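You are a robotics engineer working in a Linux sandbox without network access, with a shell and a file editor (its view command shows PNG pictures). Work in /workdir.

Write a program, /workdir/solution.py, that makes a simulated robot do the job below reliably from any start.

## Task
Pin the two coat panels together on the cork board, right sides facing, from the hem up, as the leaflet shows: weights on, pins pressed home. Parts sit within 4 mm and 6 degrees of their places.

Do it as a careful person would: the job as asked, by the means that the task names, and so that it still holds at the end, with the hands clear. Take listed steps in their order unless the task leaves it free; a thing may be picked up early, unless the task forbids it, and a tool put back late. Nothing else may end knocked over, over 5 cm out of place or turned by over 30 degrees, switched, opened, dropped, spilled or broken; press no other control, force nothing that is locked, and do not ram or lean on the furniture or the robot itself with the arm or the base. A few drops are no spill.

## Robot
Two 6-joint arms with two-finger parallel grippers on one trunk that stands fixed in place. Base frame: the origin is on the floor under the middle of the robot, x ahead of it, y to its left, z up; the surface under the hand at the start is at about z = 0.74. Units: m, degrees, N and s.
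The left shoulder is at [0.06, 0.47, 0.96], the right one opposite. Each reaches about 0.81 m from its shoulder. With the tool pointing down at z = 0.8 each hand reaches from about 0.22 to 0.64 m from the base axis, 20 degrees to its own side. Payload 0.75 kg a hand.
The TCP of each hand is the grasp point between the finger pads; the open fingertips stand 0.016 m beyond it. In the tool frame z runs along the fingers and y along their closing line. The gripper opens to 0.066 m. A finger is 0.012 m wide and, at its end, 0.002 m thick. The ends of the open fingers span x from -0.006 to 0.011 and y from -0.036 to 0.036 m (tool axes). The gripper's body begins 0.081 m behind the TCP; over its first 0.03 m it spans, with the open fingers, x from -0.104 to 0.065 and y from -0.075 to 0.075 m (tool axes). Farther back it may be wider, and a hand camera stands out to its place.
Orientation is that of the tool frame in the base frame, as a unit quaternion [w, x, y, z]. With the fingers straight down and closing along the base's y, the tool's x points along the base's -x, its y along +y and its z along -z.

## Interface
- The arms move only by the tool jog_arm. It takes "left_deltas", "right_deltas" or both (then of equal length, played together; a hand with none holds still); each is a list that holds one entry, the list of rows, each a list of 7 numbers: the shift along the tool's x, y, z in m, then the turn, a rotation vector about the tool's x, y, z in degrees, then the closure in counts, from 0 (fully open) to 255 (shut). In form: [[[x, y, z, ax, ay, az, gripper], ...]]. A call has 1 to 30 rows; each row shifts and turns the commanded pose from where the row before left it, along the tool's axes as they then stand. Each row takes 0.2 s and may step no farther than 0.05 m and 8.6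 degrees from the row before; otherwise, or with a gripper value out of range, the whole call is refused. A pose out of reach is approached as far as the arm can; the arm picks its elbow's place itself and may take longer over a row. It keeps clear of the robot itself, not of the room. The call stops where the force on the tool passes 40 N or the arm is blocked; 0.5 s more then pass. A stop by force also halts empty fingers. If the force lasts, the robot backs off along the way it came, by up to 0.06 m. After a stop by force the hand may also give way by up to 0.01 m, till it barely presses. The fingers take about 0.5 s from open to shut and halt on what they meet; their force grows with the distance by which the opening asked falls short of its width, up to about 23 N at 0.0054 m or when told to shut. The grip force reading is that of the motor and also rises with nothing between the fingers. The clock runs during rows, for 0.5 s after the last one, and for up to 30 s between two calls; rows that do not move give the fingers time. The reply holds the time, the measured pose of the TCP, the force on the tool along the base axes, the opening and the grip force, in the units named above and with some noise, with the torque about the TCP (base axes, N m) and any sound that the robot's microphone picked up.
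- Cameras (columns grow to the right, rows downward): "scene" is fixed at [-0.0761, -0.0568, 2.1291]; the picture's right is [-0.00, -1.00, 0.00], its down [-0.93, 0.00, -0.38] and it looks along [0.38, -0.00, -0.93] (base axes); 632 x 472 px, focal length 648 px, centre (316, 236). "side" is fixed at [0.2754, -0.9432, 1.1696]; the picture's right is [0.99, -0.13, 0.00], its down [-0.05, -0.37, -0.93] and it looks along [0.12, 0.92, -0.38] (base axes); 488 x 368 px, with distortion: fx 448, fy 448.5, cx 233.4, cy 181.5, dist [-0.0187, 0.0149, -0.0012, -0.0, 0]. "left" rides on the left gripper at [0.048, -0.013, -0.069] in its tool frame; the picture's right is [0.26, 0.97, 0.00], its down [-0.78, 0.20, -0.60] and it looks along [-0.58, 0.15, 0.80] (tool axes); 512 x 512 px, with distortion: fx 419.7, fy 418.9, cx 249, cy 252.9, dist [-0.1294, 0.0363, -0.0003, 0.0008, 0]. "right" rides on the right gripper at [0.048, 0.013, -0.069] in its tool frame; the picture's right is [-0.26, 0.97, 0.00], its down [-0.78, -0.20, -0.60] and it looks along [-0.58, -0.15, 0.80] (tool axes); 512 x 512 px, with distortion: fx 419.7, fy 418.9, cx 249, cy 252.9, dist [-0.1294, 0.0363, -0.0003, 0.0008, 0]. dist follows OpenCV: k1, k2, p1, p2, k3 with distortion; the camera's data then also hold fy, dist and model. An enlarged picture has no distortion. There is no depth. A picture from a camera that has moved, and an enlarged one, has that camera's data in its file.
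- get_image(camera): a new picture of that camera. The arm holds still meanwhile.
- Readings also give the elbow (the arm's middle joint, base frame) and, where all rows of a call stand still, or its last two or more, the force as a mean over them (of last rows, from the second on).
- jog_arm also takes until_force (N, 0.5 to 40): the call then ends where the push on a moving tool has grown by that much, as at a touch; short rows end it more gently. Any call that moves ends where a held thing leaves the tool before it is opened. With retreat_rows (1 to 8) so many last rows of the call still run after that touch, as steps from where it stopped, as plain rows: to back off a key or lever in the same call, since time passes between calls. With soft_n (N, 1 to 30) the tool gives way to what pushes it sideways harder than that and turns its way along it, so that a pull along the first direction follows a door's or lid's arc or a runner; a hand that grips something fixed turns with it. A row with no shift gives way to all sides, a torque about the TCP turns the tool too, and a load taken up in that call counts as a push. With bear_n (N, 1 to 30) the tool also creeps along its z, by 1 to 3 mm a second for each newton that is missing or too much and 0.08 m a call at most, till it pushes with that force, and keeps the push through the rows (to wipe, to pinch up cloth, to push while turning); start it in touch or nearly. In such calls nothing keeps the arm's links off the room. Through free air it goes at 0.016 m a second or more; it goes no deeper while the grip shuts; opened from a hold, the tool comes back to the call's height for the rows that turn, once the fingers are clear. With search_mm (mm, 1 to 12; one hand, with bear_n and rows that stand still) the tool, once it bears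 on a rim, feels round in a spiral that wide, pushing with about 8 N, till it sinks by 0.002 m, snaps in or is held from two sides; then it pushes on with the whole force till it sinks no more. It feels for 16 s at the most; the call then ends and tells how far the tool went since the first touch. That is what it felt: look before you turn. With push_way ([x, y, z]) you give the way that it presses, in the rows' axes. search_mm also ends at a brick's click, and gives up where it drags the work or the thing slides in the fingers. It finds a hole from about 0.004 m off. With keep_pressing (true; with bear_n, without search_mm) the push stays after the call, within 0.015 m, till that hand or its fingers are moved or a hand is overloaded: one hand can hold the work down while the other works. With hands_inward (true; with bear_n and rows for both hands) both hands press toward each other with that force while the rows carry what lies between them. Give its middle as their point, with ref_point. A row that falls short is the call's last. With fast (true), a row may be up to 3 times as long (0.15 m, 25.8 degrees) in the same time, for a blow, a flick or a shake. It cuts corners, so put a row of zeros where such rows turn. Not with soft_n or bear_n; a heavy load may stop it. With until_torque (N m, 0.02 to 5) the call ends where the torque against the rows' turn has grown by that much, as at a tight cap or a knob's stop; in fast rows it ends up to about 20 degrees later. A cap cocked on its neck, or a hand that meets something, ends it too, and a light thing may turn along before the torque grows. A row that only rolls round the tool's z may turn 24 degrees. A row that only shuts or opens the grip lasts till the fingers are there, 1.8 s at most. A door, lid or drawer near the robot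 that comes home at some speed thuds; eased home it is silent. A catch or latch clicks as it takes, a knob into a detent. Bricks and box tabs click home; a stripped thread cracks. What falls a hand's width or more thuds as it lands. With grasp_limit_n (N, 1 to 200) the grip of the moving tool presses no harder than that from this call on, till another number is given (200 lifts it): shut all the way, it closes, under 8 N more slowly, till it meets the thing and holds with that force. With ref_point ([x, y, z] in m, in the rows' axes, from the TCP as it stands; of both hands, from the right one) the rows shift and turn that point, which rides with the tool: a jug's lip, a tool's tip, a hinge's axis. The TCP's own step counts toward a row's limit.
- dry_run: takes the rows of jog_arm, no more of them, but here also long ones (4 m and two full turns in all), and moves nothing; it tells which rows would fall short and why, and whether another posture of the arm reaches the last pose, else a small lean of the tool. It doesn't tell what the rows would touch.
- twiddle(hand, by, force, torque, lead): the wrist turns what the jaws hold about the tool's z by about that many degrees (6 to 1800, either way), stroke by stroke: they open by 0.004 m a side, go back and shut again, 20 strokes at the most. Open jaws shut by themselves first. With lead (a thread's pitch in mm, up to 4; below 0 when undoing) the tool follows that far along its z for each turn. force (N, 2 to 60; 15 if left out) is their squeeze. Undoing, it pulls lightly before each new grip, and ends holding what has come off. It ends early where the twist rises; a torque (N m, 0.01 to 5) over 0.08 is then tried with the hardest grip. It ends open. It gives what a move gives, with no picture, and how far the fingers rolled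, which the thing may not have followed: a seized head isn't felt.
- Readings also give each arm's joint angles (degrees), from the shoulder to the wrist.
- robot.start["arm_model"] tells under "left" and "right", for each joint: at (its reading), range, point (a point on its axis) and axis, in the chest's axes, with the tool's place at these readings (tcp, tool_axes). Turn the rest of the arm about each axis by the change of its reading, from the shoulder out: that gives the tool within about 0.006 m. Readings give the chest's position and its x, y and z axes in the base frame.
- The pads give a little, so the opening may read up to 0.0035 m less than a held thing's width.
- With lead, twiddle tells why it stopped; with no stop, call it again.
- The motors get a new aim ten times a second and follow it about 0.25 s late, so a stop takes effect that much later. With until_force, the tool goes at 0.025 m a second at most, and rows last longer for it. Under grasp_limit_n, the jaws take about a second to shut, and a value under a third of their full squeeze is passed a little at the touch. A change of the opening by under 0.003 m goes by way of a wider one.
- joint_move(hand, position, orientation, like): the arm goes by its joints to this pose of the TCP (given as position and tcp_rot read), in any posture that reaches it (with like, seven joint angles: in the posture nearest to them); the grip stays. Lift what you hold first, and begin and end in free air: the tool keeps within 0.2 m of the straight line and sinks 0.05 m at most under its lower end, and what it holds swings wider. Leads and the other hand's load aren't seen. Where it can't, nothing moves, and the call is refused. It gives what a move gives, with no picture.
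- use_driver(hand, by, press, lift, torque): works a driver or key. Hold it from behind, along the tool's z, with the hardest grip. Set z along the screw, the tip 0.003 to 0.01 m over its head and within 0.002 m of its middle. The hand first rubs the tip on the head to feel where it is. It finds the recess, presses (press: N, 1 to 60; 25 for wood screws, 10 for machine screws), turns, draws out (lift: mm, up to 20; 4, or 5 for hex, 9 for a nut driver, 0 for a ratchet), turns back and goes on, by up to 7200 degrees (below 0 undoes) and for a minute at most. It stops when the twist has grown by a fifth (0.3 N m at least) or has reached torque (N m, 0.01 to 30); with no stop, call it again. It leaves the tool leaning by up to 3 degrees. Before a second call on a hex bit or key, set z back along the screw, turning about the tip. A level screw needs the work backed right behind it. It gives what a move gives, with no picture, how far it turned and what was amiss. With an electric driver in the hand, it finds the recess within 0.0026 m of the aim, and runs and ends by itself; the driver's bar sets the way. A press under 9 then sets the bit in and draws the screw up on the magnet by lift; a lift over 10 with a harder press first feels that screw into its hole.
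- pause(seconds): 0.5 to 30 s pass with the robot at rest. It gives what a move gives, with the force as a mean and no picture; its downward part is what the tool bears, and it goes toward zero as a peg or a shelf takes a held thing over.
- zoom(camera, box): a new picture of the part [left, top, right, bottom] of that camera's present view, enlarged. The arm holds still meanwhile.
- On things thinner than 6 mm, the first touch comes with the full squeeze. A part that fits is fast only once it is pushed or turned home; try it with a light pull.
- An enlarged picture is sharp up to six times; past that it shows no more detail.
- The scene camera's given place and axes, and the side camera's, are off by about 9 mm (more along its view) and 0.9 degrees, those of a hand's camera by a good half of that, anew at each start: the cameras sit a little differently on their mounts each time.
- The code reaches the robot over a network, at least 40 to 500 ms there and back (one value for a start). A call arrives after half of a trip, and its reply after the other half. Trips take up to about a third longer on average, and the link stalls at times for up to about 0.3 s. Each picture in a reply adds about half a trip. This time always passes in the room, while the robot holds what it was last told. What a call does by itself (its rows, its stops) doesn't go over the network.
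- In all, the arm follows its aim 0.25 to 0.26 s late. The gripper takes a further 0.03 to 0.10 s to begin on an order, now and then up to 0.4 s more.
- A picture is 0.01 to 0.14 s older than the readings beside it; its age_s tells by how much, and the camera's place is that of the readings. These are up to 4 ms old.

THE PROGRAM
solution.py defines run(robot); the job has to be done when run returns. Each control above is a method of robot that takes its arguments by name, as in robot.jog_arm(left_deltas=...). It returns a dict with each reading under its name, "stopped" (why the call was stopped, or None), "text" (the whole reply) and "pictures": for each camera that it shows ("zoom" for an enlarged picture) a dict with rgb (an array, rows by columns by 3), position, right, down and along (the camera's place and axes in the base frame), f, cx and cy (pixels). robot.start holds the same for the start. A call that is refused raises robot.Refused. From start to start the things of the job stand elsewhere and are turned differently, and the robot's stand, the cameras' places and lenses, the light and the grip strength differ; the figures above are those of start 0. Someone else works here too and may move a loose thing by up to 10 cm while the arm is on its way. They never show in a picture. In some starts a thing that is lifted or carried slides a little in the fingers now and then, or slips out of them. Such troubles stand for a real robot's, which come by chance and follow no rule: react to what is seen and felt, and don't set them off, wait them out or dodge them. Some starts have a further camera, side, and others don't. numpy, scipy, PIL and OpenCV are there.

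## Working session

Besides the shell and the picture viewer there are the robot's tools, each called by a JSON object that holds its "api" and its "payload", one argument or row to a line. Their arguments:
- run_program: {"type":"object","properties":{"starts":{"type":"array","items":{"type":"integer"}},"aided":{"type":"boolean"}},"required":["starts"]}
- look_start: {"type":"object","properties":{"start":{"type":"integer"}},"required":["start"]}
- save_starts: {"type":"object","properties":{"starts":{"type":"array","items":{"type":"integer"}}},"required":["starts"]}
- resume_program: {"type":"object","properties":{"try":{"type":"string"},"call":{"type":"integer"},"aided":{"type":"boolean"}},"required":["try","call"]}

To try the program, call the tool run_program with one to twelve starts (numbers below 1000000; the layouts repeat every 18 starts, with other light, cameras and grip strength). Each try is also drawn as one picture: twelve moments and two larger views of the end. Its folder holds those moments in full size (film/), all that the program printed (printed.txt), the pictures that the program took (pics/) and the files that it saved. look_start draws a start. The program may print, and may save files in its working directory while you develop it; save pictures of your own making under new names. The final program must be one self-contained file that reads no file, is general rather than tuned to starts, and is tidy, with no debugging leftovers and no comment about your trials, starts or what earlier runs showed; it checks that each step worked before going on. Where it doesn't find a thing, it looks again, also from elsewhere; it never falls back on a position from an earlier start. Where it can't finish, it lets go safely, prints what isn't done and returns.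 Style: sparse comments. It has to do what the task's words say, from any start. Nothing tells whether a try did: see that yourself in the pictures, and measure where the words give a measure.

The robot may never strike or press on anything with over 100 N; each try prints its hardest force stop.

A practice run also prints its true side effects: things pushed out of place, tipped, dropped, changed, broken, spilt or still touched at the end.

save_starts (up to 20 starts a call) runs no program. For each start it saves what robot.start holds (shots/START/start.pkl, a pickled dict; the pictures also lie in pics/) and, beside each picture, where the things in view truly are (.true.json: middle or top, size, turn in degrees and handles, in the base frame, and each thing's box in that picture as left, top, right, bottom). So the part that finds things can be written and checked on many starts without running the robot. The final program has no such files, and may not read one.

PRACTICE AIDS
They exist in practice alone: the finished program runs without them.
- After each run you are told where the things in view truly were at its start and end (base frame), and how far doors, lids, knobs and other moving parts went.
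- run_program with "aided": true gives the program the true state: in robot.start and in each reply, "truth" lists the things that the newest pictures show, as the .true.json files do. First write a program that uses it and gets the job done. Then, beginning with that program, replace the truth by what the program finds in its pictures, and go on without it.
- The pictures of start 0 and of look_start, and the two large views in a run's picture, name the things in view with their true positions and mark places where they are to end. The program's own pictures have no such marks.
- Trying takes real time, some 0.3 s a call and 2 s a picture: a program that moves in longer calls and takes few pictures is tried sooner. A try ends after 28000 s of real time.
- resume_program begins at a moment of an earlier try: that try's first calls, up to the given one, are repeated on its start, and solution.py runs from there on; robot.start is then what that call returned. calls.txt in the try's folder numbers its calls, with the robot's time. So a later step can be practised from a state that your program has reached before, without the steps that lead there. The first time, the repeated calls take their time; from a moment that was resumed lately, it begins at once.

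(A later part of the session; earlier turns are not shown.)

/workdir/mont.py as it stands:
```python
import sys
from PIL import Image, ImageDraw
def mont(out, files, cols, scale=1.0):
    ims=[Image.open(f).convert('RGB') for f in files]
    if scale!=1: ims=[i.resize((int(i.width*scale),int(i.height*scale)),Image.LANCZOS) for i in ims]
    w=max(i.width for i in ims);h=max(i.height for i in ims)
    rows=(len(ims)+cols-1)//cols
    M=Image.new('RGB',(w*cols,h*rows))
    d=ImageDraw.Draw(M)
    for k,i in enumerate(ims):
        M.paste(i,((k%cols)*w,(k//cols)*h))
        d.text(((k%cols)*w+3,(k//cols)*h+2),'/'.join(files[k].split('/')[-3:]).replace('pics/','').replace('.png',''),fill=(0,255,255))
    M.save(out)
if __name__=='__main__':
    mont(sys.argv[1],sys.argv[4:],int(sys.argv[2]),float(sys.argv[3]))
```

View /workdir/runs/002_start0/film.png

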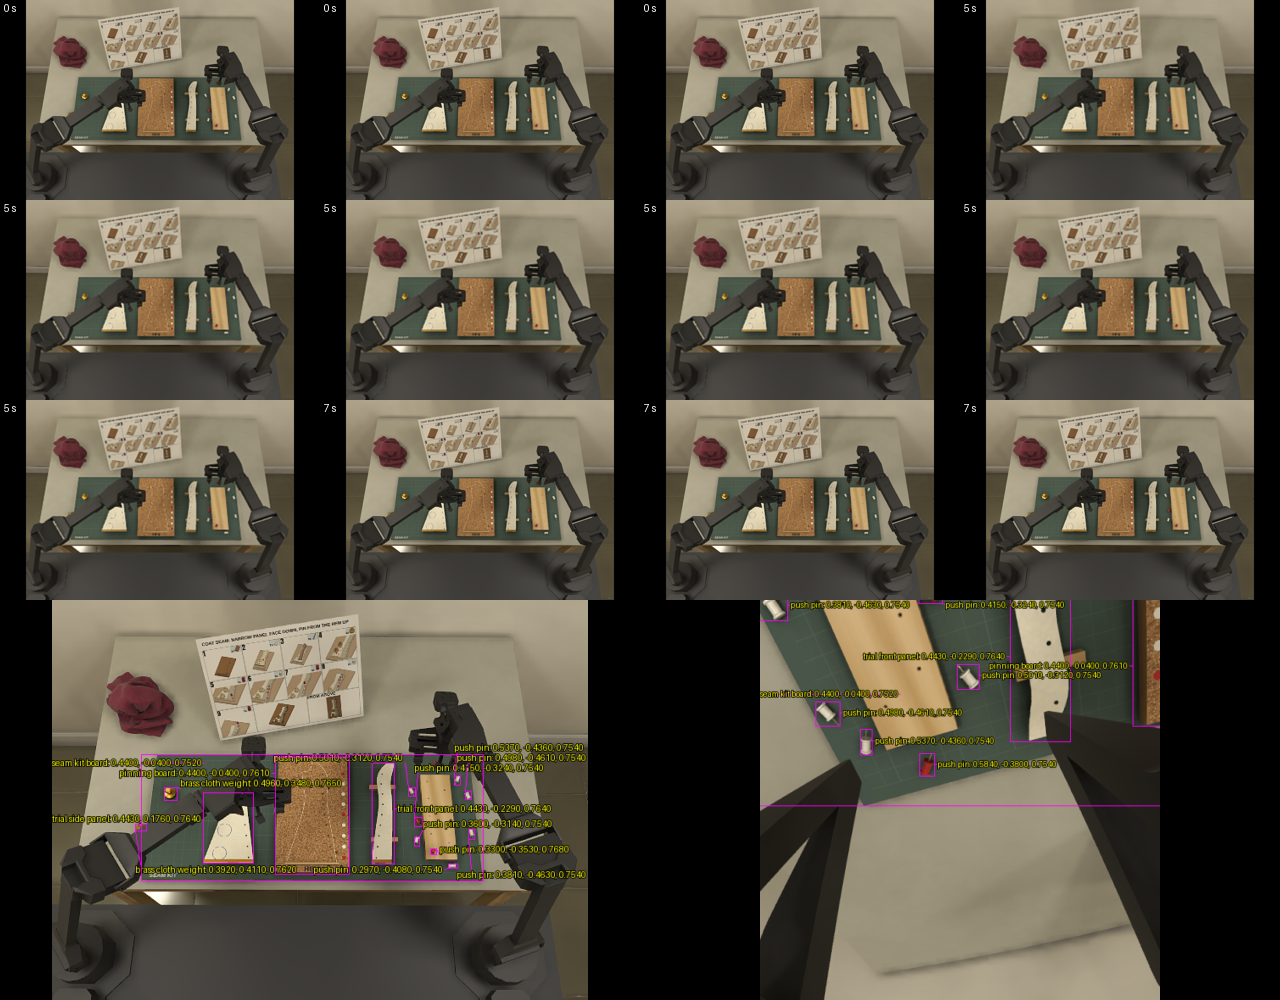

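```bash
cd /workdir; cat > solution.py <<'E'
import numpy as np, time, pickle, os
from scipy.spatial.transform import Rotation as Rot
np.set_printoptions(precision=4, suppress=True, linewidth=200)
def pose(r,h):
    q=r[h+'_tcp_rot']; return np.array(r[h+'_position']), Rot.from_quat([q[1],q[2],q[3],q[0]]).as_matrix()
def show(tag,r,h='right'):
    print(tag, r['clock'], r[h+'_position'], r[h+'_tcp_rot'], r[h+'_force'], r[h+'_joint angles'], r[h+'_opening'], r['stopped'], list(r.get('pictures',{})), round(time.time()-T0,1))
def run(robot):
    global T0; T0=time.time()
    print(os.cpu_count())
    r=robot.start; show('start',r)
    r=robot.jog_arm(right_deltas=[[[0,0,0,0,0,0,0]]]); show('zero',r); print(r['text']); print(r.keys())
    for i in range(2):
        r=robot.jog_arm(right_deltas=[[[0,0,0,0,0,0,0]]]); show('zero',r)
    for i in range(8):
        r=robot.jog_arm(right_deltas=[[[0,0.001,0,0,0,0,0]]]); show('y+1',r)
    for i in range(8):
        r=robot.jog_arm(right_deltas=[[[0,-0.001,0,0,0,0,0]]]); show('y-1',r)
    for i in range(8):
        r=robot.jog_arm(right_deltas=[[[0,0,0.001,0,0,0,0]]]); show('z+1',r)
    for i in range(8):
        r=robot.jog_arm(right_deltas=[[[0,0,-0.001,0,0,0,0]]]); show('z-1',r)
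    r=robot.pause(seconds=3); show('pause',r); print(r['text'])
    r=robot.dry_run(right_deltas=[[[-0.3,0,0,0,0,0,0]]]); print(r)
    r=robot.joint_move(hand='left',position=[0.2,0.7,1.0],orientation=[0,0,1,0]); show('jm',r,'left'); print(r['text'])
    r=robot.joint_move(hand='right',position=[0.36,-0.5,0.92],orientation=[0,0,1,0]); show('jm',r)
    r=robot.get_image(camera='side'); print(r['text'], r.keys(), round(time.time()-T0,1))
    r=robot.jog_arm(right_deltas=[[[0,0,0,0,0,0,255]]]); show('shut',r)
    r=robot.get_image(camera='side')
    r=robot.get_image(camera='right')
    r=robot.joint_move(hand='right',position=[0.2,-0.72,1.0],orientation=[0,0,1,0]); show('jm',r)
    r=robot.get_image(camera='scene');print(round(time.time()-T0,1))
    for x in (160,255,350,420):
        for y in (180,250):
            r=robot.zoom(camera='scene',box=[x,y,x+105,y+79]);print(round(time.time()-T0,1))
E
```

```text
(no output)
```

{"api": "run_program", "payload": {
  "starts": [0]
}}

```text
start 0: the program ran to its end; ended at 55 s after 53 calls; force stops 0; side effects: none; picture: runs/004_start0/film.png
truly, at the start (base frame, m): trial side panel middle [0.443, 0.176, 0.764], turned -90.0 degrees; trial front panel middle [0.443, -0.229, 0.764], turned 90.0 degrees; brass cloth weight middle [0.392, 0.411, 0.762], turned 128.0 degrees; brass cloth weight middle [0.496, 0.348, 0.765], turned -176.0 degrees; push pin middle [0.33, -0.353, 0.768], turned -90.0 degrees; push pin middle [0.297, -0.408, 0.754], turned -176.0 degrees; push pin middle [0.36, -0.314, 0.754], turned 72.0 degrees; push pin middle [0.381, -0.463, 0.754], turned 99.0 degrees; push pin middle [0.415, -0.324, 0.754], turned 121.0 degrees; push pin middle [0.498, -0.461, 0.754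], turned -70.0 degrees; push pin middle [0.501, -0.312, 0.754], turned 114.0 degrees; push pin middle [0.537, -0.436, 0.754], turned 64.0 degrees; push pin middle [0.584, -0.38, 0.754], turned 54.0 degrees; pinning board middle [0.44, -0.04, 0.761], turned -90.0 degrees; seam kit board middle [0.44, -0.04, 0.752], turned -90.0 degrees
truly, at the end (base frame, m): trial side panel middle [0.443, 0.176, 0.764], turned -90.0 degrees; trial front panel middle [0.443, -0.229, 0.764], turned 90.0 degrees; brass cloth weight middle [0.392, 0.411, 0.762], turned 128.0 degrees; brass cloth weight middle [0.496, 0.348, 0.765], turned -176.0 degrees; push pin middle [0.33, -0.353, 0.768], turned -90.0 degrees; push pin middle [0.297, -0.408, 0.754], turned -176.0 degrees; push pin middle [0.36, -0.314, 0.754], turned 72.0 degrees; push pin middle [0.381, -0.463, 0.754], turned 99.0 degrees; push pin middle [0.415, -0.324, 0.754], turned 121.0 degrees; push pin middle [0.498, -0.461, 0.754], turned -70.0 degrees; push pin middle [0.501, -0.312, 0.754], turned 114.0 degrees; push pin middle [0.537, -0.436, 0.754], turned 64.0 degrees; push pin middle [0.584, -0.38, 0.754], turned 54.0 degrees
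eft_position: [0.3459, 0.0744, 1.0288]
left_tcp_rot: [-0.003, 0.002, 1.0, 0.007]
left_force: [0.7, 0.7, 0.3]
left_mean force: [0.1, 0.03, -0.05]
left_wrist_torque: [0.01, 0.01, -0.01]
left_opening: 0.0661
left_gripper_force: 0.1
left_joint angles: [54.2, 27.8, 0.0, 56.3, -0.2, 96.8, 53.9]
left_elbow: [0.1729, 0.3141, 1.198]
right_position: [0.4695, -0.3233, 1.0003]
right_tcp_rot: [-0.008, 0.0, 1.0, -0.003]
right_force: [-3.7, -1.4, -3.2]
right_mean force: [-4.1, -1.52, -3.16]
right_wrist_torque: [0.04, -0.18, -0.01]
right_opening: 0.0661
right_gripper_force: 0.0
right_joint angles: [19.7, 16.0, 0.0, 80.1, 0.1, 84.9, 19.6]
right_elbow: [0.1921, -0.4232, 1.2321]
chest position: [0.0001, -0.0001, 0.96]
chest axes: [[1.0, 0.0, 0.0], [0.0, 1.0, 0.0], [0.0, 0.0, 1.0]]
{'stopped': None, 'text': 'right hand would fall short: row 1 (row 1: the arm is stretched; short by 0.178 m and 0.0 degrees; no clear posture reaches the last pose from here)', 'right hand would fall short': 'row 1 (row 1: the arm is stretched; short by 0.178 m and 0.0 degrees; no clear posture reaches the last pose from here)', 'pictures': {}}
jm 43.8 [0.2008, 0.7009, 0.9933] [-0.007, 0.0, 1.0, -0.011] [4.1, 5.0, 2.7] [-58.6, -14.1, 0.0, 118.1, 0.0, 77.5, -58.6] 0.0661 None [] 17.2
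clock: 43.8
left_position: [0.2008, 0.7009, 0.9933]
left_tcp_rot: [-0.007, 0.0, 1.0, -0.011]
left_force: [4.1, 5.0, 2.7]
left_wrist_torque: [-0.08, 0.11, 0.02]
left_opening: 0.0661
left_gripper_force: 0.0
left_joint angles: [-58.6, -14.1, 0.0, 118.1, 0.0, 77.5, -58.6]
left_elbow: [0.052, 0.4569, 1.265]
right_position: [0.4699, -0.3232, 1.0009]
right_tcp_rot: [-0.007, 0.0, 1.0, -0.003]
right_force: [-2.8, -0.7, -1.7]
right_wrist_torque: [0.0, -0.1, 0.02]
right_opening: 0.0661
right_gripper_force: 0.0
right_joint angles: [19.7, 16.0, 0.0, 80.0, 0.1, 84.9, 19.6]
right_elbow: [0.1921, -0.4232, 1.2321]
chest position: [0.0001, -0.0001, 0.96]
chest axes: [[1.0, 0.0, 0.0], [0.0, 1.0, 0.0], [0.0, 0.0, 1.0]]
jm 45.6 [0.3592, -0.4984, 0.9115] [-0.016, 0.002, 1.0, 0.001] [7.6, 0.5, -0.8] [-5.4, -2.3, 0.0, 122.5, -0.1, 61.5, -5.1] 0.0661 None [] 18.2
taken dict_keys(['stopped', 'text', 'taken', 'pictures']) 18.8
shut 47.6 [0.3584, -0.4997, 0.9114] [-0.015, 0.001, 1.0, 0.001] [3.1, 0.4, -1.5] [-5.7, -2.4, 0.0, 122.7, 0.0, 61.5, -5.6] 0.0 None [] 19.3
jm 50.7 [0.2004, -0.7178, 0.988] [-0.009, 0.0, 1.0, 0.016] [0.7, -1.1, -4.4] [-60.5, -10.8, 0.0, 115.9, 0.0, 77.0, -60.6] 0.0 None [] 21.5
22.2
22.7
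23.3
23.8
24.3
24.8
25.3
25.9
26.4
```

```bash
cd /workdir; D=$(ls -d runs/* | tail -1); cat $D/printed.txt; ls $D/pics | grep png | tr '\n' ' '; head -5 $D/calls.txt
```

```text
2
start 0.0 [0.4707, -0.3234, 1.0028] [-0.004, 0.0, 1.0, -0.002] [0.1, 0.3, -0.5] [19.7, 15.9, 0.0, 79.8, 0.0, 84.9, 19.6] 0.0661 None ['scene', 'right', 'left', 'side'] 0.0
zero 0.9 [0.4707, -0.3234, 1.0029] [-0.004, 0.0, 1.0, -0.002] [-2.5, -0.7, -1.8] [19.7, 15.9, 0.0, 79.8, 0.0, 84.9, 19.6] 0.0661 None [] 0.4
clock: 0.9
left_position: [0.3463, 0.0748, 1.0285]
left_tcp_rot: [-0.003, 0.001, 1.0, 0.007]
left_force: [0.1, 1.7, -0.7]
left_mean force: [-0.71, 1.42, -0.71]
left_wrist_torque: [-0.07, 0.01, -0.01]
left_opening: 0.0661
left_gripper_force: 0.1
left_joint angles: [54.1, 27.8, 0.0, 56.4, -0.1, 96.7, 53.9]
left_elbow: [0.1729, 0.3141, 1.198]
right_position: [0.4707, -0.3234, 1.0029]
right_tcp_rot: [-0.004, 0.0, 1.0, -0.002]
right_force: [-2.5, -0.7, -1.8]
right_mean force: [-2.82, -0.78, -1.76]
right_wrist_torque: [0.05, -0.2, 0.02]
right_opening: 0.0661
right_gripper_force: 0.1
right_joint angles: [19.7, 15.9, 0.0, 79.8, 0.0, 84.9, 19.6]
right_elbow: [0.1909, -0.4228, 1.2319]
right joints allow a turn about the tool's z of: [150.0, -190.0]
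chest position: [0.0001, -0.0001, 0.96]
chest axes: [[1.0, 0.0, 0.0], [0.0, 1.0, 0.0], [0.0, 0.0, 1.0]]
dict_keys(['stopped', 'text', 'clock', 'left_position', 'left_tcp_rot', 'left_force', 'left_mean force', 'left_wrist_torque', 'left_opening', 'left_gripper_force', 'left_joint angles', 'left_elbow', 'right_position', 'right_tcp_rot', 'right_force', 'right_mean force', 'right_wrist_torque', 'right_opening', 'right_gripper_force', 'right_joint angles', 'right_elbow', "right joints allow a turn about the tool's z of", 'chest position', 'chest axes', 'pictures'])
zero 2.0 [0.4708, -0.3234, 1.003] [-0.004, 0.0, 1.0, -0.002] [-2.9, -0.1, -0.9] [19.6, 15.9, 0.0, 79.7, 0.0, 84.9, 19.6] 0.0661 None [] 0.8
zero 3.0 [0.4708, -0.3234, 1.0031] [-0.004, 0.0, 1.0, -0.002] [-2.8, -1.0, -1.5] [19.6, 15.9, 0.0, 79.7, 0.0, 85.0, 19.6] 0.0661 None [] 1.2
y+1 4.1 [0.4708, -0.3234, 1.0032] [-0.004, 0.0, 1.0, -0.002] [-1.6, -1.0, -0.8] [19.6, 15.9, 0.0, 79.7, 0.0, 85.0, 19.6] 0.0661 None [] 1.5
y+1 5.1 [0.4707, -0.3232, 1.0032] [-0.004, 0.0, 1.0, -0.002] [-0.1, 0.1, -0.5] [19.7, 15.9, 0.0, 79.7, 0.0, 85.0, 19.6] 0.0661 None [] 1.9
y+1 6.2 [0.4705, -0.3221, 1.0029] [-0.004, 0.0, 1.0, -0.002] [-1.7, -1.3, -0.4] [19.8, 15.9, 0.0, 79.7, 0.0, 85.0, 19.7] 0.0661 None [] 2.5
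y+1 7.2 [0.4699, -0.3211, 1.0031] [-0.004, 0.0, 1.0, -0.002] [-5.8, -2.4, -3.0] [20.0, 15.9, 0.0, 79.6, 0.0, 85.1, 19.9] 0.0661 None [] 2.9
y+1 8.2 [0.4694, -0.3203, 1.0035] [-0.004, 0.0, 1.0, -0.002] [-5.6, -2.4, -3.2] [20.1, 15.9, 0.0, 79.6, 0.0, 85.1, 20.0] 0.0661 None [] 3.2
y+1 9.3 [0.4697, -0.3198, 1.004] [-0.004, 0.0, 1.0, -0.002] [-7.0, -2.7, -2.3] [20.1, 16.0, 0.0, 79.5, 0.0, 85.1, 20.0] 0.0661 None [] 3.6
y+1 10.3 [0.4703, -0.3192, 1.005] [-0.003, 0.0, 1.0, -0.002] [-7.2, -2.6, -3.3] [20.2, 16.0, 0.0, 79.3, 0.0, 85.2, 20.1] 0.0661 None [] 4.0
y+1 11.4 [0.4699, -0.3179, 1.005] [-0.003, 0.0, 1.0, -0.001] [-5.6, -2.5, -2.8] [20.4, 16.0, 0.0, 79.2, 0.0, 85.2, 20.3] 0.0661 None [] 4.5
y-1 12.4 [0.47, -0.3178, 1.0052] [-0.003, -0.001, 1.0, -0.001] [-3.2, -1.3, -0.5] [20.4, 16.0, 0.0, 79.2, 0.0, 85.2, 20.3] 0.0661 None [] 4.9
y-1 13.4 [0.47, -0.3177, 1.0051] [-0.003, -0.001, 1.0, -0.001] [-2.2, 0.7, 0.8] [20.4, 16.0, 0.0, 79.2, 0.0, 85.2, 20.3] 0.0661 None [] 5.3
y-1 14.5 [0.47, -0.3177, 1.0051] [-0.003, -0.001, 1.0, -0.001] [-0.8, 0.3, 0.5] [20.4, 16.0, 0.0, 79.2, 0.0, 85.2, 20.3] 0.0661 None [] 5.6
y-1 15.6 [0.4701, -0.3181, 1.005] [-0.003, 0.0, 1.0, -0.001] [0.6, 0.3, 1.6] [20.3, 16.0, 0.0, 79.2, 0.0, 85.2, 20.2] 0.0661 None [] 6.0
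y-1 16.6 [0.4704, -0.3185, 1.0048] [-0.003, 0.0, 1.0, -0.001] [-0.6, -0.3, 0.1] [20.3, 16.0, 0.0, 79.2, 0.0, 85.2, 20.2] 0.0661 None [] 6.5
y-1 17.7 [0.4709, -0.32, 1.005] [-0.003, 0.0, 1.0, -0.001] [0.0, -0.1, 0.0] [20.0, 16.0, 0.0, 79.2, 0.0, 85.2, 20.0] 0.0661 None [] 6.9
y-1 18.7 [0.4713, -0.3213, 1.0048] [-0.003, 0.0, 1.0, -0.001] [0.7, 0.4, 0.3] [19.9, 16.0, 0.0, 79.2, 0.0, 85.2, 19.8] 0.0661 None [] 7.3
y-1 19.7 [0.4713, -0.3219, 1.0047] [-0.003, 0.0, 1.0, -0.001] [4.3, 1.9, 2.2] [19.8, 16.0, 0.0, 79.2, 0.0, 85.2, 19.7] 0.0661 None [] 7.6
z+1 20.8 [0.4711, -0.3221, 1.0045] [-0.004, 0.0, 1.0, -0.002] [3.6, 1.8, 1.9] [19.8, 16.0, 0.0, 79.3, 0.0, 85.2, 19.7] 0.0661 None [] 8.0
z+1 21.8 [0.471, -0.3224, 1.0034] [-0.004, 0.0, 1.0, -0.002] [3.7, 1.7, 2.7] [19.8, 16.0, 0.0, 79.5, 0.0, 85.1, 19.7] 0.0661 None [] 8.5
z+1 22.9 [0.4707, -0.3224, 1.0019] [-0.005, 0.0, 1.0, -0.002] [3.2, 1.8, 2.5] [19.7, 16.0, 0.0, 79.7, 0.0, 84.9, 19.7] 0.0661 None [] 8.9
z+1 23.9 [0.471, -0.3226, 1.0012] [-0.004, 0.0, 1.0, -0.002] [4.8, 1.1, 3.6] [19.7, 16.0, 0.0, 79.9, 0.0, 84.7, 19.7] 0.0661 None [] 9.3
z+1 24.9 [0.4711, -0.3227, 1.0007] [-0.004, 0.0, 1.0, -0.002] [2.9, 1.6, 2.7] [19.7, 16.0, 0.0, 80.0, 0.0, 84.5, 19.6] 0.0661 None [] 9.7
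z+1 26.0 [0.4709, -0.3229, 0.9995] [-0.004, 0.0, 1.0, -0.002] [4.4, 2.4, 3.4] [19.7, 16.0, 0.0, 80.2, 0.0, 84.3, 19.6] 0.0661 None [] 10.1
z+1 27.0 [0.4714, -0.3228, 0.9992] [-0.002, 0.0, 1.0, -0.001] [3.5, 1.6, 2.8] [19.7, 16.0, 0.0, 80.3, 0.0, 84.0, 19.6] 0.0661 None [] 10.6
z+1 28.0 [0.4709, -0.3228, 0.9971] [-0.004, 0.0, 1.0, -0.001] [3.0, 1.9, 2.2] [19.7, 16.0, 0.0, 80.7, 0.0, 83.7, 19.6] 0.0661 None [] 11.0
z-1 29.1 [0.4708, -0.3229, 0.9969] [-0.004, 0.0, 1.0, -0.001] [-1.9, -0.7, -1.6] [19.7, 16.0, 0.0, 80.7, 0.0, 83.7, 19.6] 0.0661 None [] 11.4
z-1 30.1 [0.4708, -0.3229, 0.9969] [-0.004, 0.0, 1.0, -0.001] [0.5, 0.2, -0.1] [19.7, 16.0, 0.0, 80.7, 0.0, 83.7, 19.6] 0.0661 None [] 11.9
z-1 31.2 [0.4704, -0.3231, 0.9967] [-0.005, 0.0, 1.0, -0.002] [-2.0, -0.9, -1.9] [19.7, 16.0, 0.0, 80.7, 0.0, 83.9, 19.6] 0.0661 None [] 12.2
z-1 32.2 [0.4696, -0.3236, 0.9971] [-0.007, 0.0, 1.0, -0.003] [-4.9, -0.6, -2.8] [19.7, 16.0, 0.0, 80.7, 0.0, 84.2, 19.6] 0.0661 None [] 12.8
z-1 33.3 [0.4697, -0.3236, 0.9974] [-0.007, 0.0, 1.0, -0.003] [-1.1, 0.4, -0.6] [19.7, 16.0, 0.0, 80.6, 0.0, 84.2, 19.6] 0.0661 None [] 13.2
z-1 34.3 [0.4692, -0.3238, 0.9976] [-0.008, 0.0, 1.0, -0.003] [-3.6, -0.8, -2.0] [19.7, 16.0, 0.0, 80.6, 0.0, 84.4, 19.6] 0.0661 None [] 13.5
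z-1 35.3 [0.4693, -0.3237, 0.9976] [-0.008, 0.0, 1.0, -0.003] [-2.6, -0.8, -2.7] [19.7, 16.0, 0.0, 80.6, 0.0, 84.4, 19.6] 0.0661 None [] 13.9
z-1 36.4 [0.4692, -0.3236, 0.9989] [-0.009, 0.0, 1.0, -0.003] [-4.7, -1.3, -3.5] [19.7, 16.0, 0.0, 80.3, 0.0, 84.8, 19.6] 0.0661 None [] 14.3
pause 40.2 [0.4695, -0.3233, 1.0003] [-0.008, 0.0, 1.0, -0.003] [-3.7, -1.4, -3.2] [19.7, 16.0, 0.0, 80.1, 0.1, 84.9, 19.6] 0.0661 None [] 15.7
clock: 40.2
left_position: [0.3459, 0.0744, 1.0288]
left_tcp_rot: [-0.003, 0.002, 1.0, 0.007]
left_force: [0.7, 0.7, 0.3]
left_mean force: [0.1, 0.03, -0.05]
left_wrist_torque: [0.01, 0.01, -0.01]
left_opening: 0.0661
left_gripper_force: 0.1
left_joint angles: [54.2, 27.8, 0.0, 56.3, -0.2, 96.8, 53.9]
left_elbow: [0.1729, 0.3141, 1.198]
right_position: [0.4695, -0.3233, 1.0003]
right_tcp_rot: [-0.008, 0.0, 1.0, -0.003]
right_force: [-3.7, -1.4, -3.2]
right_mean force: [-4.1, -1.52, -3.16]
right_wrist_torque: [0.04, -0.18, -0.01]
right_opening: 0.0661
right_gripper_force: 0.0
right_joint angles: [19.7, 16.0, 0.0, 80.1, 0.1, 84.9, 19.6]
right_elbow: [0.1921, -0.4232, 1.2321]
chest position: [0.0001, -0.0001, 0.96]
chest axes: [[1.0, 0.0, 0.0], [0.0, 1.0, 0.0], [0.0, 0.0, 1.0]]
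{'stopped': None, 'text': 'right hand would fall short: row 1 (row 1: the arm is stretched; short by 0.178 m and 0.0 degrees; no clear posture reaches the last pose from here)', 'right hand would fall short': 'row 1 (row 1: the arm is stretched; short by 0.178 m and 0.0 degrees; no clear posture reaches the last pose from here)', 'pictures': {}}
jm 43.8 [0.2008, 0.7009, 0.9933] [-0.007, 0.0, 1.0, -0.011] [4.1, 5.0, 2.7] [-58.6, -14.1, 0.0, 118.1, 0.0, 77.5, -58.6] 0.0661 None [] 17.2
clock: 43.8
left_position: [0.2008, 0.7009, 0.9933]
left_tcp_rot: [-0.007, 0.0, 1.0, -0.011]
left_force: [4.1, 5.0, 2.7]
left_wrist_torque: [-0.08, 0.11, 0.02]
left_opening: 0.0661
left_gripper_force: 0.0
left_joint angles: [-58.6, -14.1, 0.0, 118.1, 0.0, 77.5, -58.6]
left_elbow: [0.052, 0.4569, 1.265]
right_position: [0.4699, -0.3232, 1.0009]
right_tcp_rot: [-0.007, 0.0, 1.0, -0.003]
right_force: [-2.8, -0.7, -1.7]
right_wrist_torque: [0.0, -0.1, 0.02]
right_opening: 0.0661
right_gripper_force: 0.0
right_joint angles: [19.7, 16.0, 0.0, 80.0, 0.1, 84.9, 19.6]
right_elbow: [0.1921, -0.4232, 1.2321]
chest position: [0.0001, -0.0001, 0.96]
chest axes: [[1.0, 0.0, 0.0], [0.0, 1.0, 0.0], [0.0, 0.0, 1.0]]
jm 45.6 [0.3592, -0.4984, 0.9115] [-0.016, 0.002, 1.0, 0.001] [7.6, 0.5, -0.8] [-5.4, -2.3, 0.0, 122.5, -0.1, 61.5, -5.1] 0.0661 None [] 18.2
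taken dict_keys(['stopped', 'text', 'taken', 'pictures']) 18.8
shut 47.6 [0.3584, -0.4997, 0.9114] [-0.015, 0.001, 1.0, 0.001] [3.1, 0.4, -1.5] [-5.7, -2.4, 0.0, 122.7, 0.0, 61.5, -5.6] 0.0 None [] 19.3
jm 50.7 [0.2004, -0.7178, 0.988] [-0.009, 0.0, 1.0, 0.016] [0.7, -1.1, -4.4] [-60.5, -10.8, 0.0, 115.9, 0.0, 77.0, -60.6] 0.0 None [] 21.5
22.2
22.7
23.3
23.8
24.3
24.8
25.3
25.9
26.4
000_left.png 000_right.png 000_scene.png 000_side.png 048_side.png 050_side.png 051_right.png 054_scene.png 055_zoom.png 056_zoom.png 057_zoom.png 058_zoom.png 059_zoom.png 060_zoom.png 061_zoom.png 062_zoom.png 1 0.9 s jog_arm
2 2.0 s jog_arm
3 3.0 s jog_arm
4 4.1 s jog_arm
5 5.1 s jog_arm
```

```bash
cd /workdir; P=runs/004_start0/pics; python3 mont.py tmp/a.png 3 1 $P/{055,057,059,056,058,060}_zoom.png;  python3 mont.py tmp/b.png 3 1 $P/048_side.png $P/050_side.png $P/051_right.png
```

```text
(no output)
```

View /workdir/tmp/a.png

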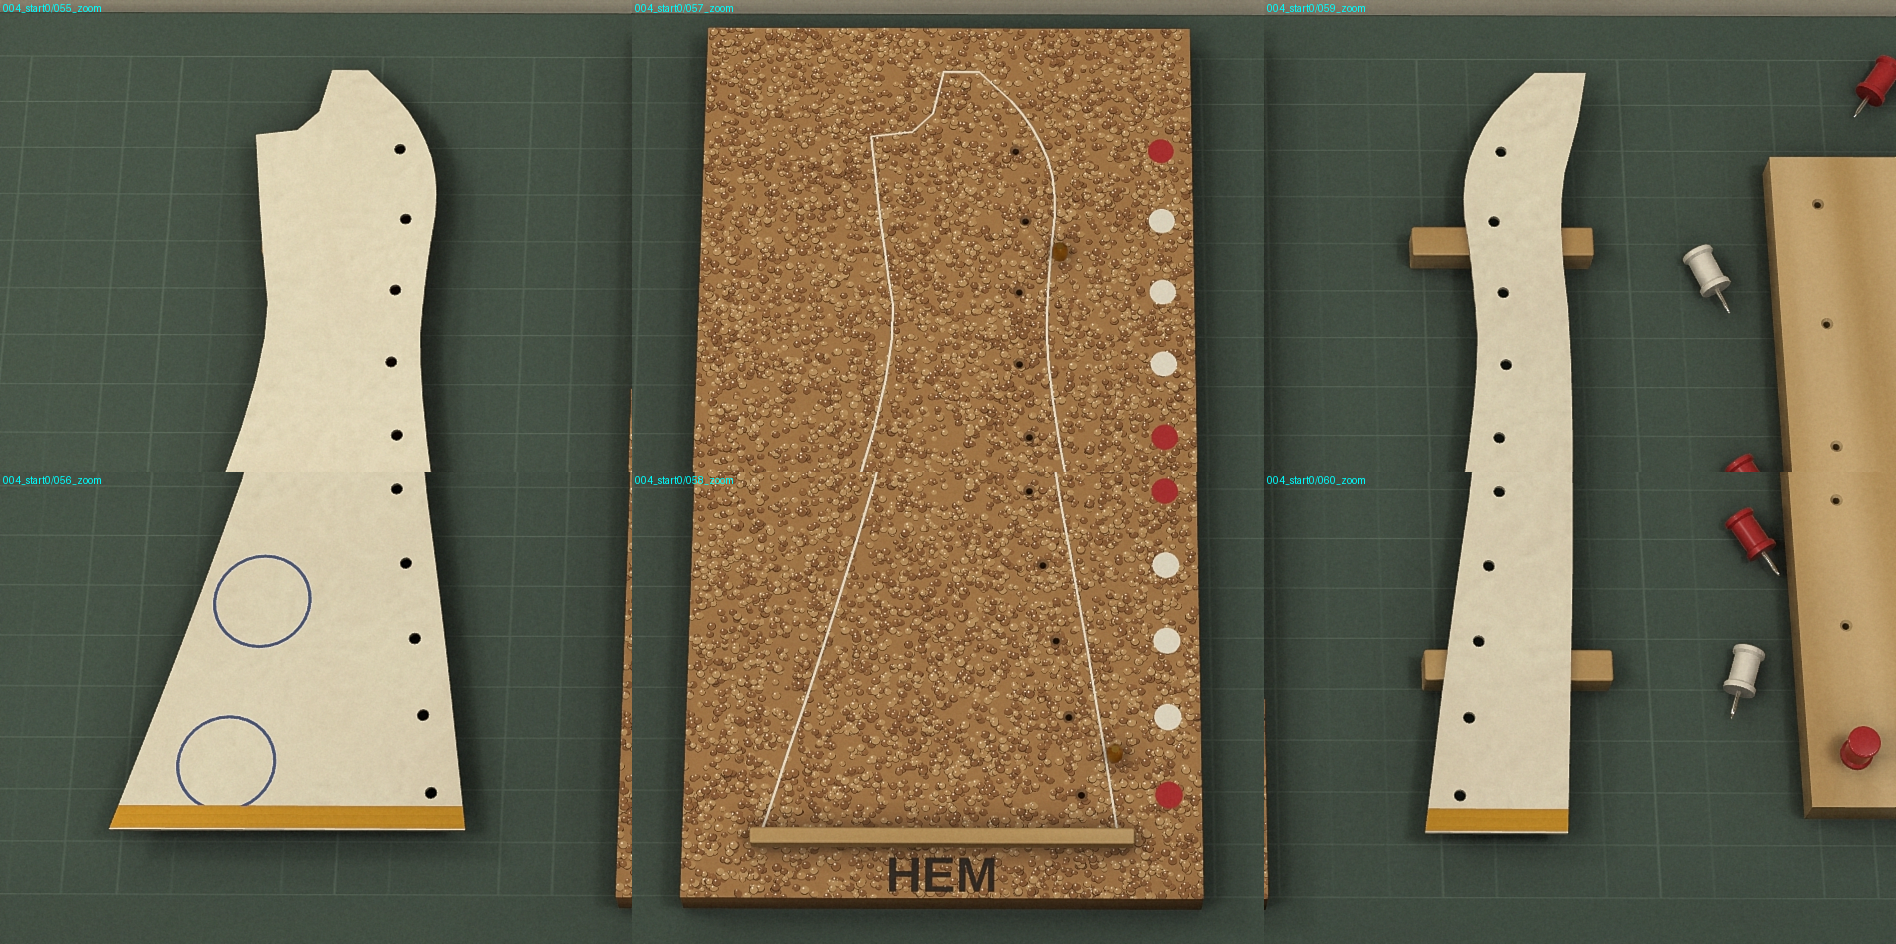

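View /workdir/tmp/b.png

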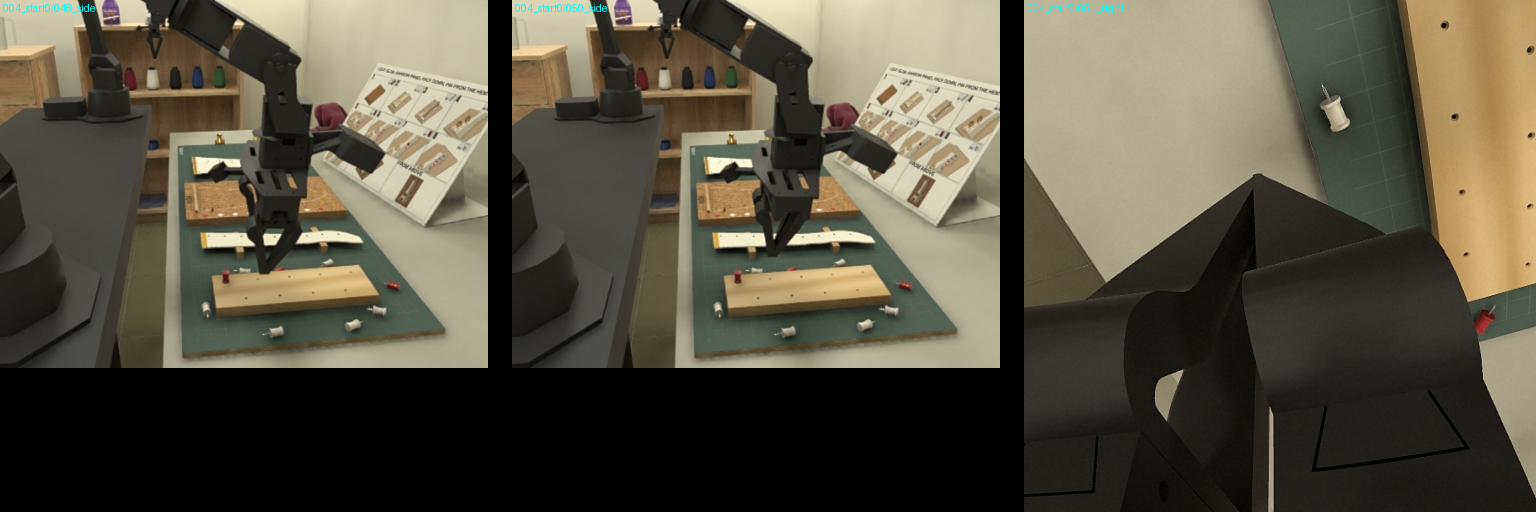

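```bash
cd /workdir; mkdir -p src exp; cat > exp/base0.py <<'E'
import numpy as np, time, pickle, os, cv2
from scipy.spatial.transform import Rotation as Rot
np.set_printoptions(precision=4, suppress=True, linewidth=200)
LOG=open('log.txt','w')
def log(*a): print(*a,file=LOG,flush=True)
def pose(r,h):
    q=r[h+'_tcp_rot']; return np.array(r[h+'_position']), Rot.from_quat([q[1],q[2],q[3],q[0]]).as_matrix()
def rot(ax,deg): return Rot.from_rotvec(np.radians(deg)*np.eye(3)['xyz'.index(ax)]).as_matrix()
DOWN=np.diag([-1.,1,-1])
def ori(yaw,tilt=0,roll=0): return rot('z',yaw)@rot('y',-tilt)@DOWN@rot('z',roll)
class Arm:
    def __init__(s,robot,h):
        s.robot=robot;s.h=h;s.r=robot.start;s.p,s.R=pose(s.r,h);s.g=0
    def rows(s,p,R,step=.03,ang=8):
        rv=Rot.from_matrix(s.R.T@R).as_rotvec()
        n=max(1,int(np.ceil(max(np.linalg.norm(p-s.p)/step,np.degrees(np.linalg.norm(rv))/ang))))
        d=(p-s.p)/n;out=[]
        for i in range(n):
            out.append([*map(float,s.R.T@d),*map(float,np.degrees(rv/n)),s.g]); s.R=s.R@Rot.from_rotvec(rv/n).as_matrix()
        s.p=p.copy();return out
    def go(s,p=None,R=None,g=None,hold=0,step=.03,**k):
        p=s.p if p is None else np.array(p,float);R=s.R if R is None else R
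        if g is not None:s.g=g
        rows=s.rows(p,R,step)+[[0,0,0,0,0,0,s.g]]*hold
        for i in range(0,len(rows),30):
            s.r=s.robot.jog_arm(**{s.h+'_deltas':[rows[i:i+30]]},**k)
        s.show();return s.r
    def show(s):
        p,R=pose(s.r,s.h);h=s.h
        log(h,s.r['clock'],'cmd',s.p,'err mm',((p-s.p)*1000).round(1),'rot',np.degrees(Rot.from_matrix(R@s.R.T).as_rotvec()).round(1),'F',s.r[h+'_force'],s.r[h+'_joint angles'],s.r[h+'_opening'],s.r[h+'_gripper_force'],s.r['stopped'])
def project(c,P):
    d=np.asarray(P)-c['position'];z=d@c['along'];return np.array([c['cx']+c['f']*(d@c['right'])/z,c['cy']+c.get('fy',c['f'])*(d@c['down'])/z])
def zoom_at(robot,cam,P,k=6):
    c=robot.start['pictures'][cam];u,v=project(c,P);H,W=c['rgb'].shape[:2];w,h=W/k/2,H/k/2
    u=np.clip(u,w,W-w);v=np.clip(v,h,H-h)
    return robot.zoom(camera=cam,box=[int(u-w),int(v-h),int(u+w),int(v+h)])
E
cat exp/base0.py - > solution.py <<'E'
def run(robot):
    A=Arm(robot,'right')
    c=robot.start['pictures']['side']
    P=c['position']+0.42*(c['along']+0.35*c['right']-0.15*c['down'])
    v=(P-c['position']);v/=np.linalg.norm(v)
    d=np.array([0,0,-1.]);d-=v*(d@v);d/=np.linalg.norm(d)
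    R=np.c_[np.cross(v,d),v,d]
    A.go(P,R,255,hold=5)
    zoom_at(robot,'side',P-0.07*d,1.6);zoom_at(robot,'side',P,6)
    robot.zoom(camera='right',box=[170,120,298,248])
    A.go(P,R@rot('z',90),210,hold=5)
    zoom_at(robot,'side',P-0.07*d,1.6);zoom_at(robot,'side',P,6)
    robot.zoom(camera='right',box=[170,120,298,248])
    robot.get_image(camera='right')
    for g in (180,150,100,50,0,50,100,150,200,230):
        A.go(g=g)
        if g in(150,100):robot.get_image(camera='right')
    for i in range(6): A.go(hold=5)
    for P,R in [([.4,-.3,.85],ori(30,0)),([.5,-.1,.85],ori(40,50)),([.66,.03,.83],ori(40,56)),([.35,-.4,.83],ori(10,-35)),([.65,-.4,.83],ori(10,0))]:
        A.go(P,R)
        for i in range(5): A.go(hold=2)
E
```

```text
(no output)
```

{"api": "run_program", "payload": {
  "starts": [0]
}}

```text
start 0: the program ran to its end; ended at 91 s after 59 calls; force stops 0; side effects: none; picture: runs/005_start0/film.png
truly, at the start (base frame, m): trial side panel middle [0.443, 0.176, 0.764], turned -90.0 degrees; trial front panel middle [0.443, -0.229, 0.764], turned 90.0 degrees; brass cloth weight middle [0.392, 0.411, 0.762], turned 128.0 degrees; brass cloth weight middle [0.496, 0.348, 0.765], turned -176.0 degrees; push pin middle [0.33, -0.353, 0.768], turned -90.0 degrees; push pin middle [0.297, -0.408, 0.754], turned -176.0 degrees; push pin middle [0.36, -0.314, 0.754], turned 72.0 degrees; push pin middle [0.381, -0.463, 0.754], turned 99.0 degrees; push pin middle [0.415, -0.324, 0.754], turned 121.0 degrees; push pin middle [0.498, -0.461, 0.754], turned -70.0 degrees; push pin middle [0.501, -0.312, 0.754], turned 114.0 degrees; push pin middle [0.537, -0.436, 0.754], turned 64.0 degrees; push pin middle [0.584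, -0.38, 0.754], turned 54.0 degrees; pinning board middle [0.44, -0.04, 0.761], turned -90.0 degrees; seam kit board middle [0.44, -0.04, 0.752], turned -90.0 degrees
truly, at the end (base frame, m): trial side panel middle [0.443, 0.176, 0.764], turned -90.0 degrees; trial front panel middle [0.443, -0.229, 0.764], turned 90.0 degrees; brass cloth weight middle [0.392, 0.411, 0.762], turned 128.0 degrees; brass cloth weight middle [0.496, 0.348, 0.765], turned -176.0 degrees; push pin middle [0.33, -0.353, 0.768], turned -90.0 degrees; push pin middle [0.297, -0.408, 0.754], turned -176.0 degrees; push pin middle [0.36, -0.314, 0.754], turned 72.0 degrees; push pin middle [0.381, -0.463, 0.754], turned 99.0 degrees; push pin middle [0.415, -0.324, 0.754], turned 121.0 degrees; push pin middle [0.498, -0.461, 0.754], turned -70.0 degrees; push pin middle [0.501, -0.312, 0.754], turned 114.0 degrees; push pin middle [0.537, -0.436, 0.754], turned 64.0 degrees; push pin middle [0.584, -0.38, 0.754], turned 54.0 degrees; pinning board middle [0.44, -0.04, 0.761], turned -90.0 degrees; seam kit board middle [0.44, -0.04, 0.752], turned -90.0 degrees
```

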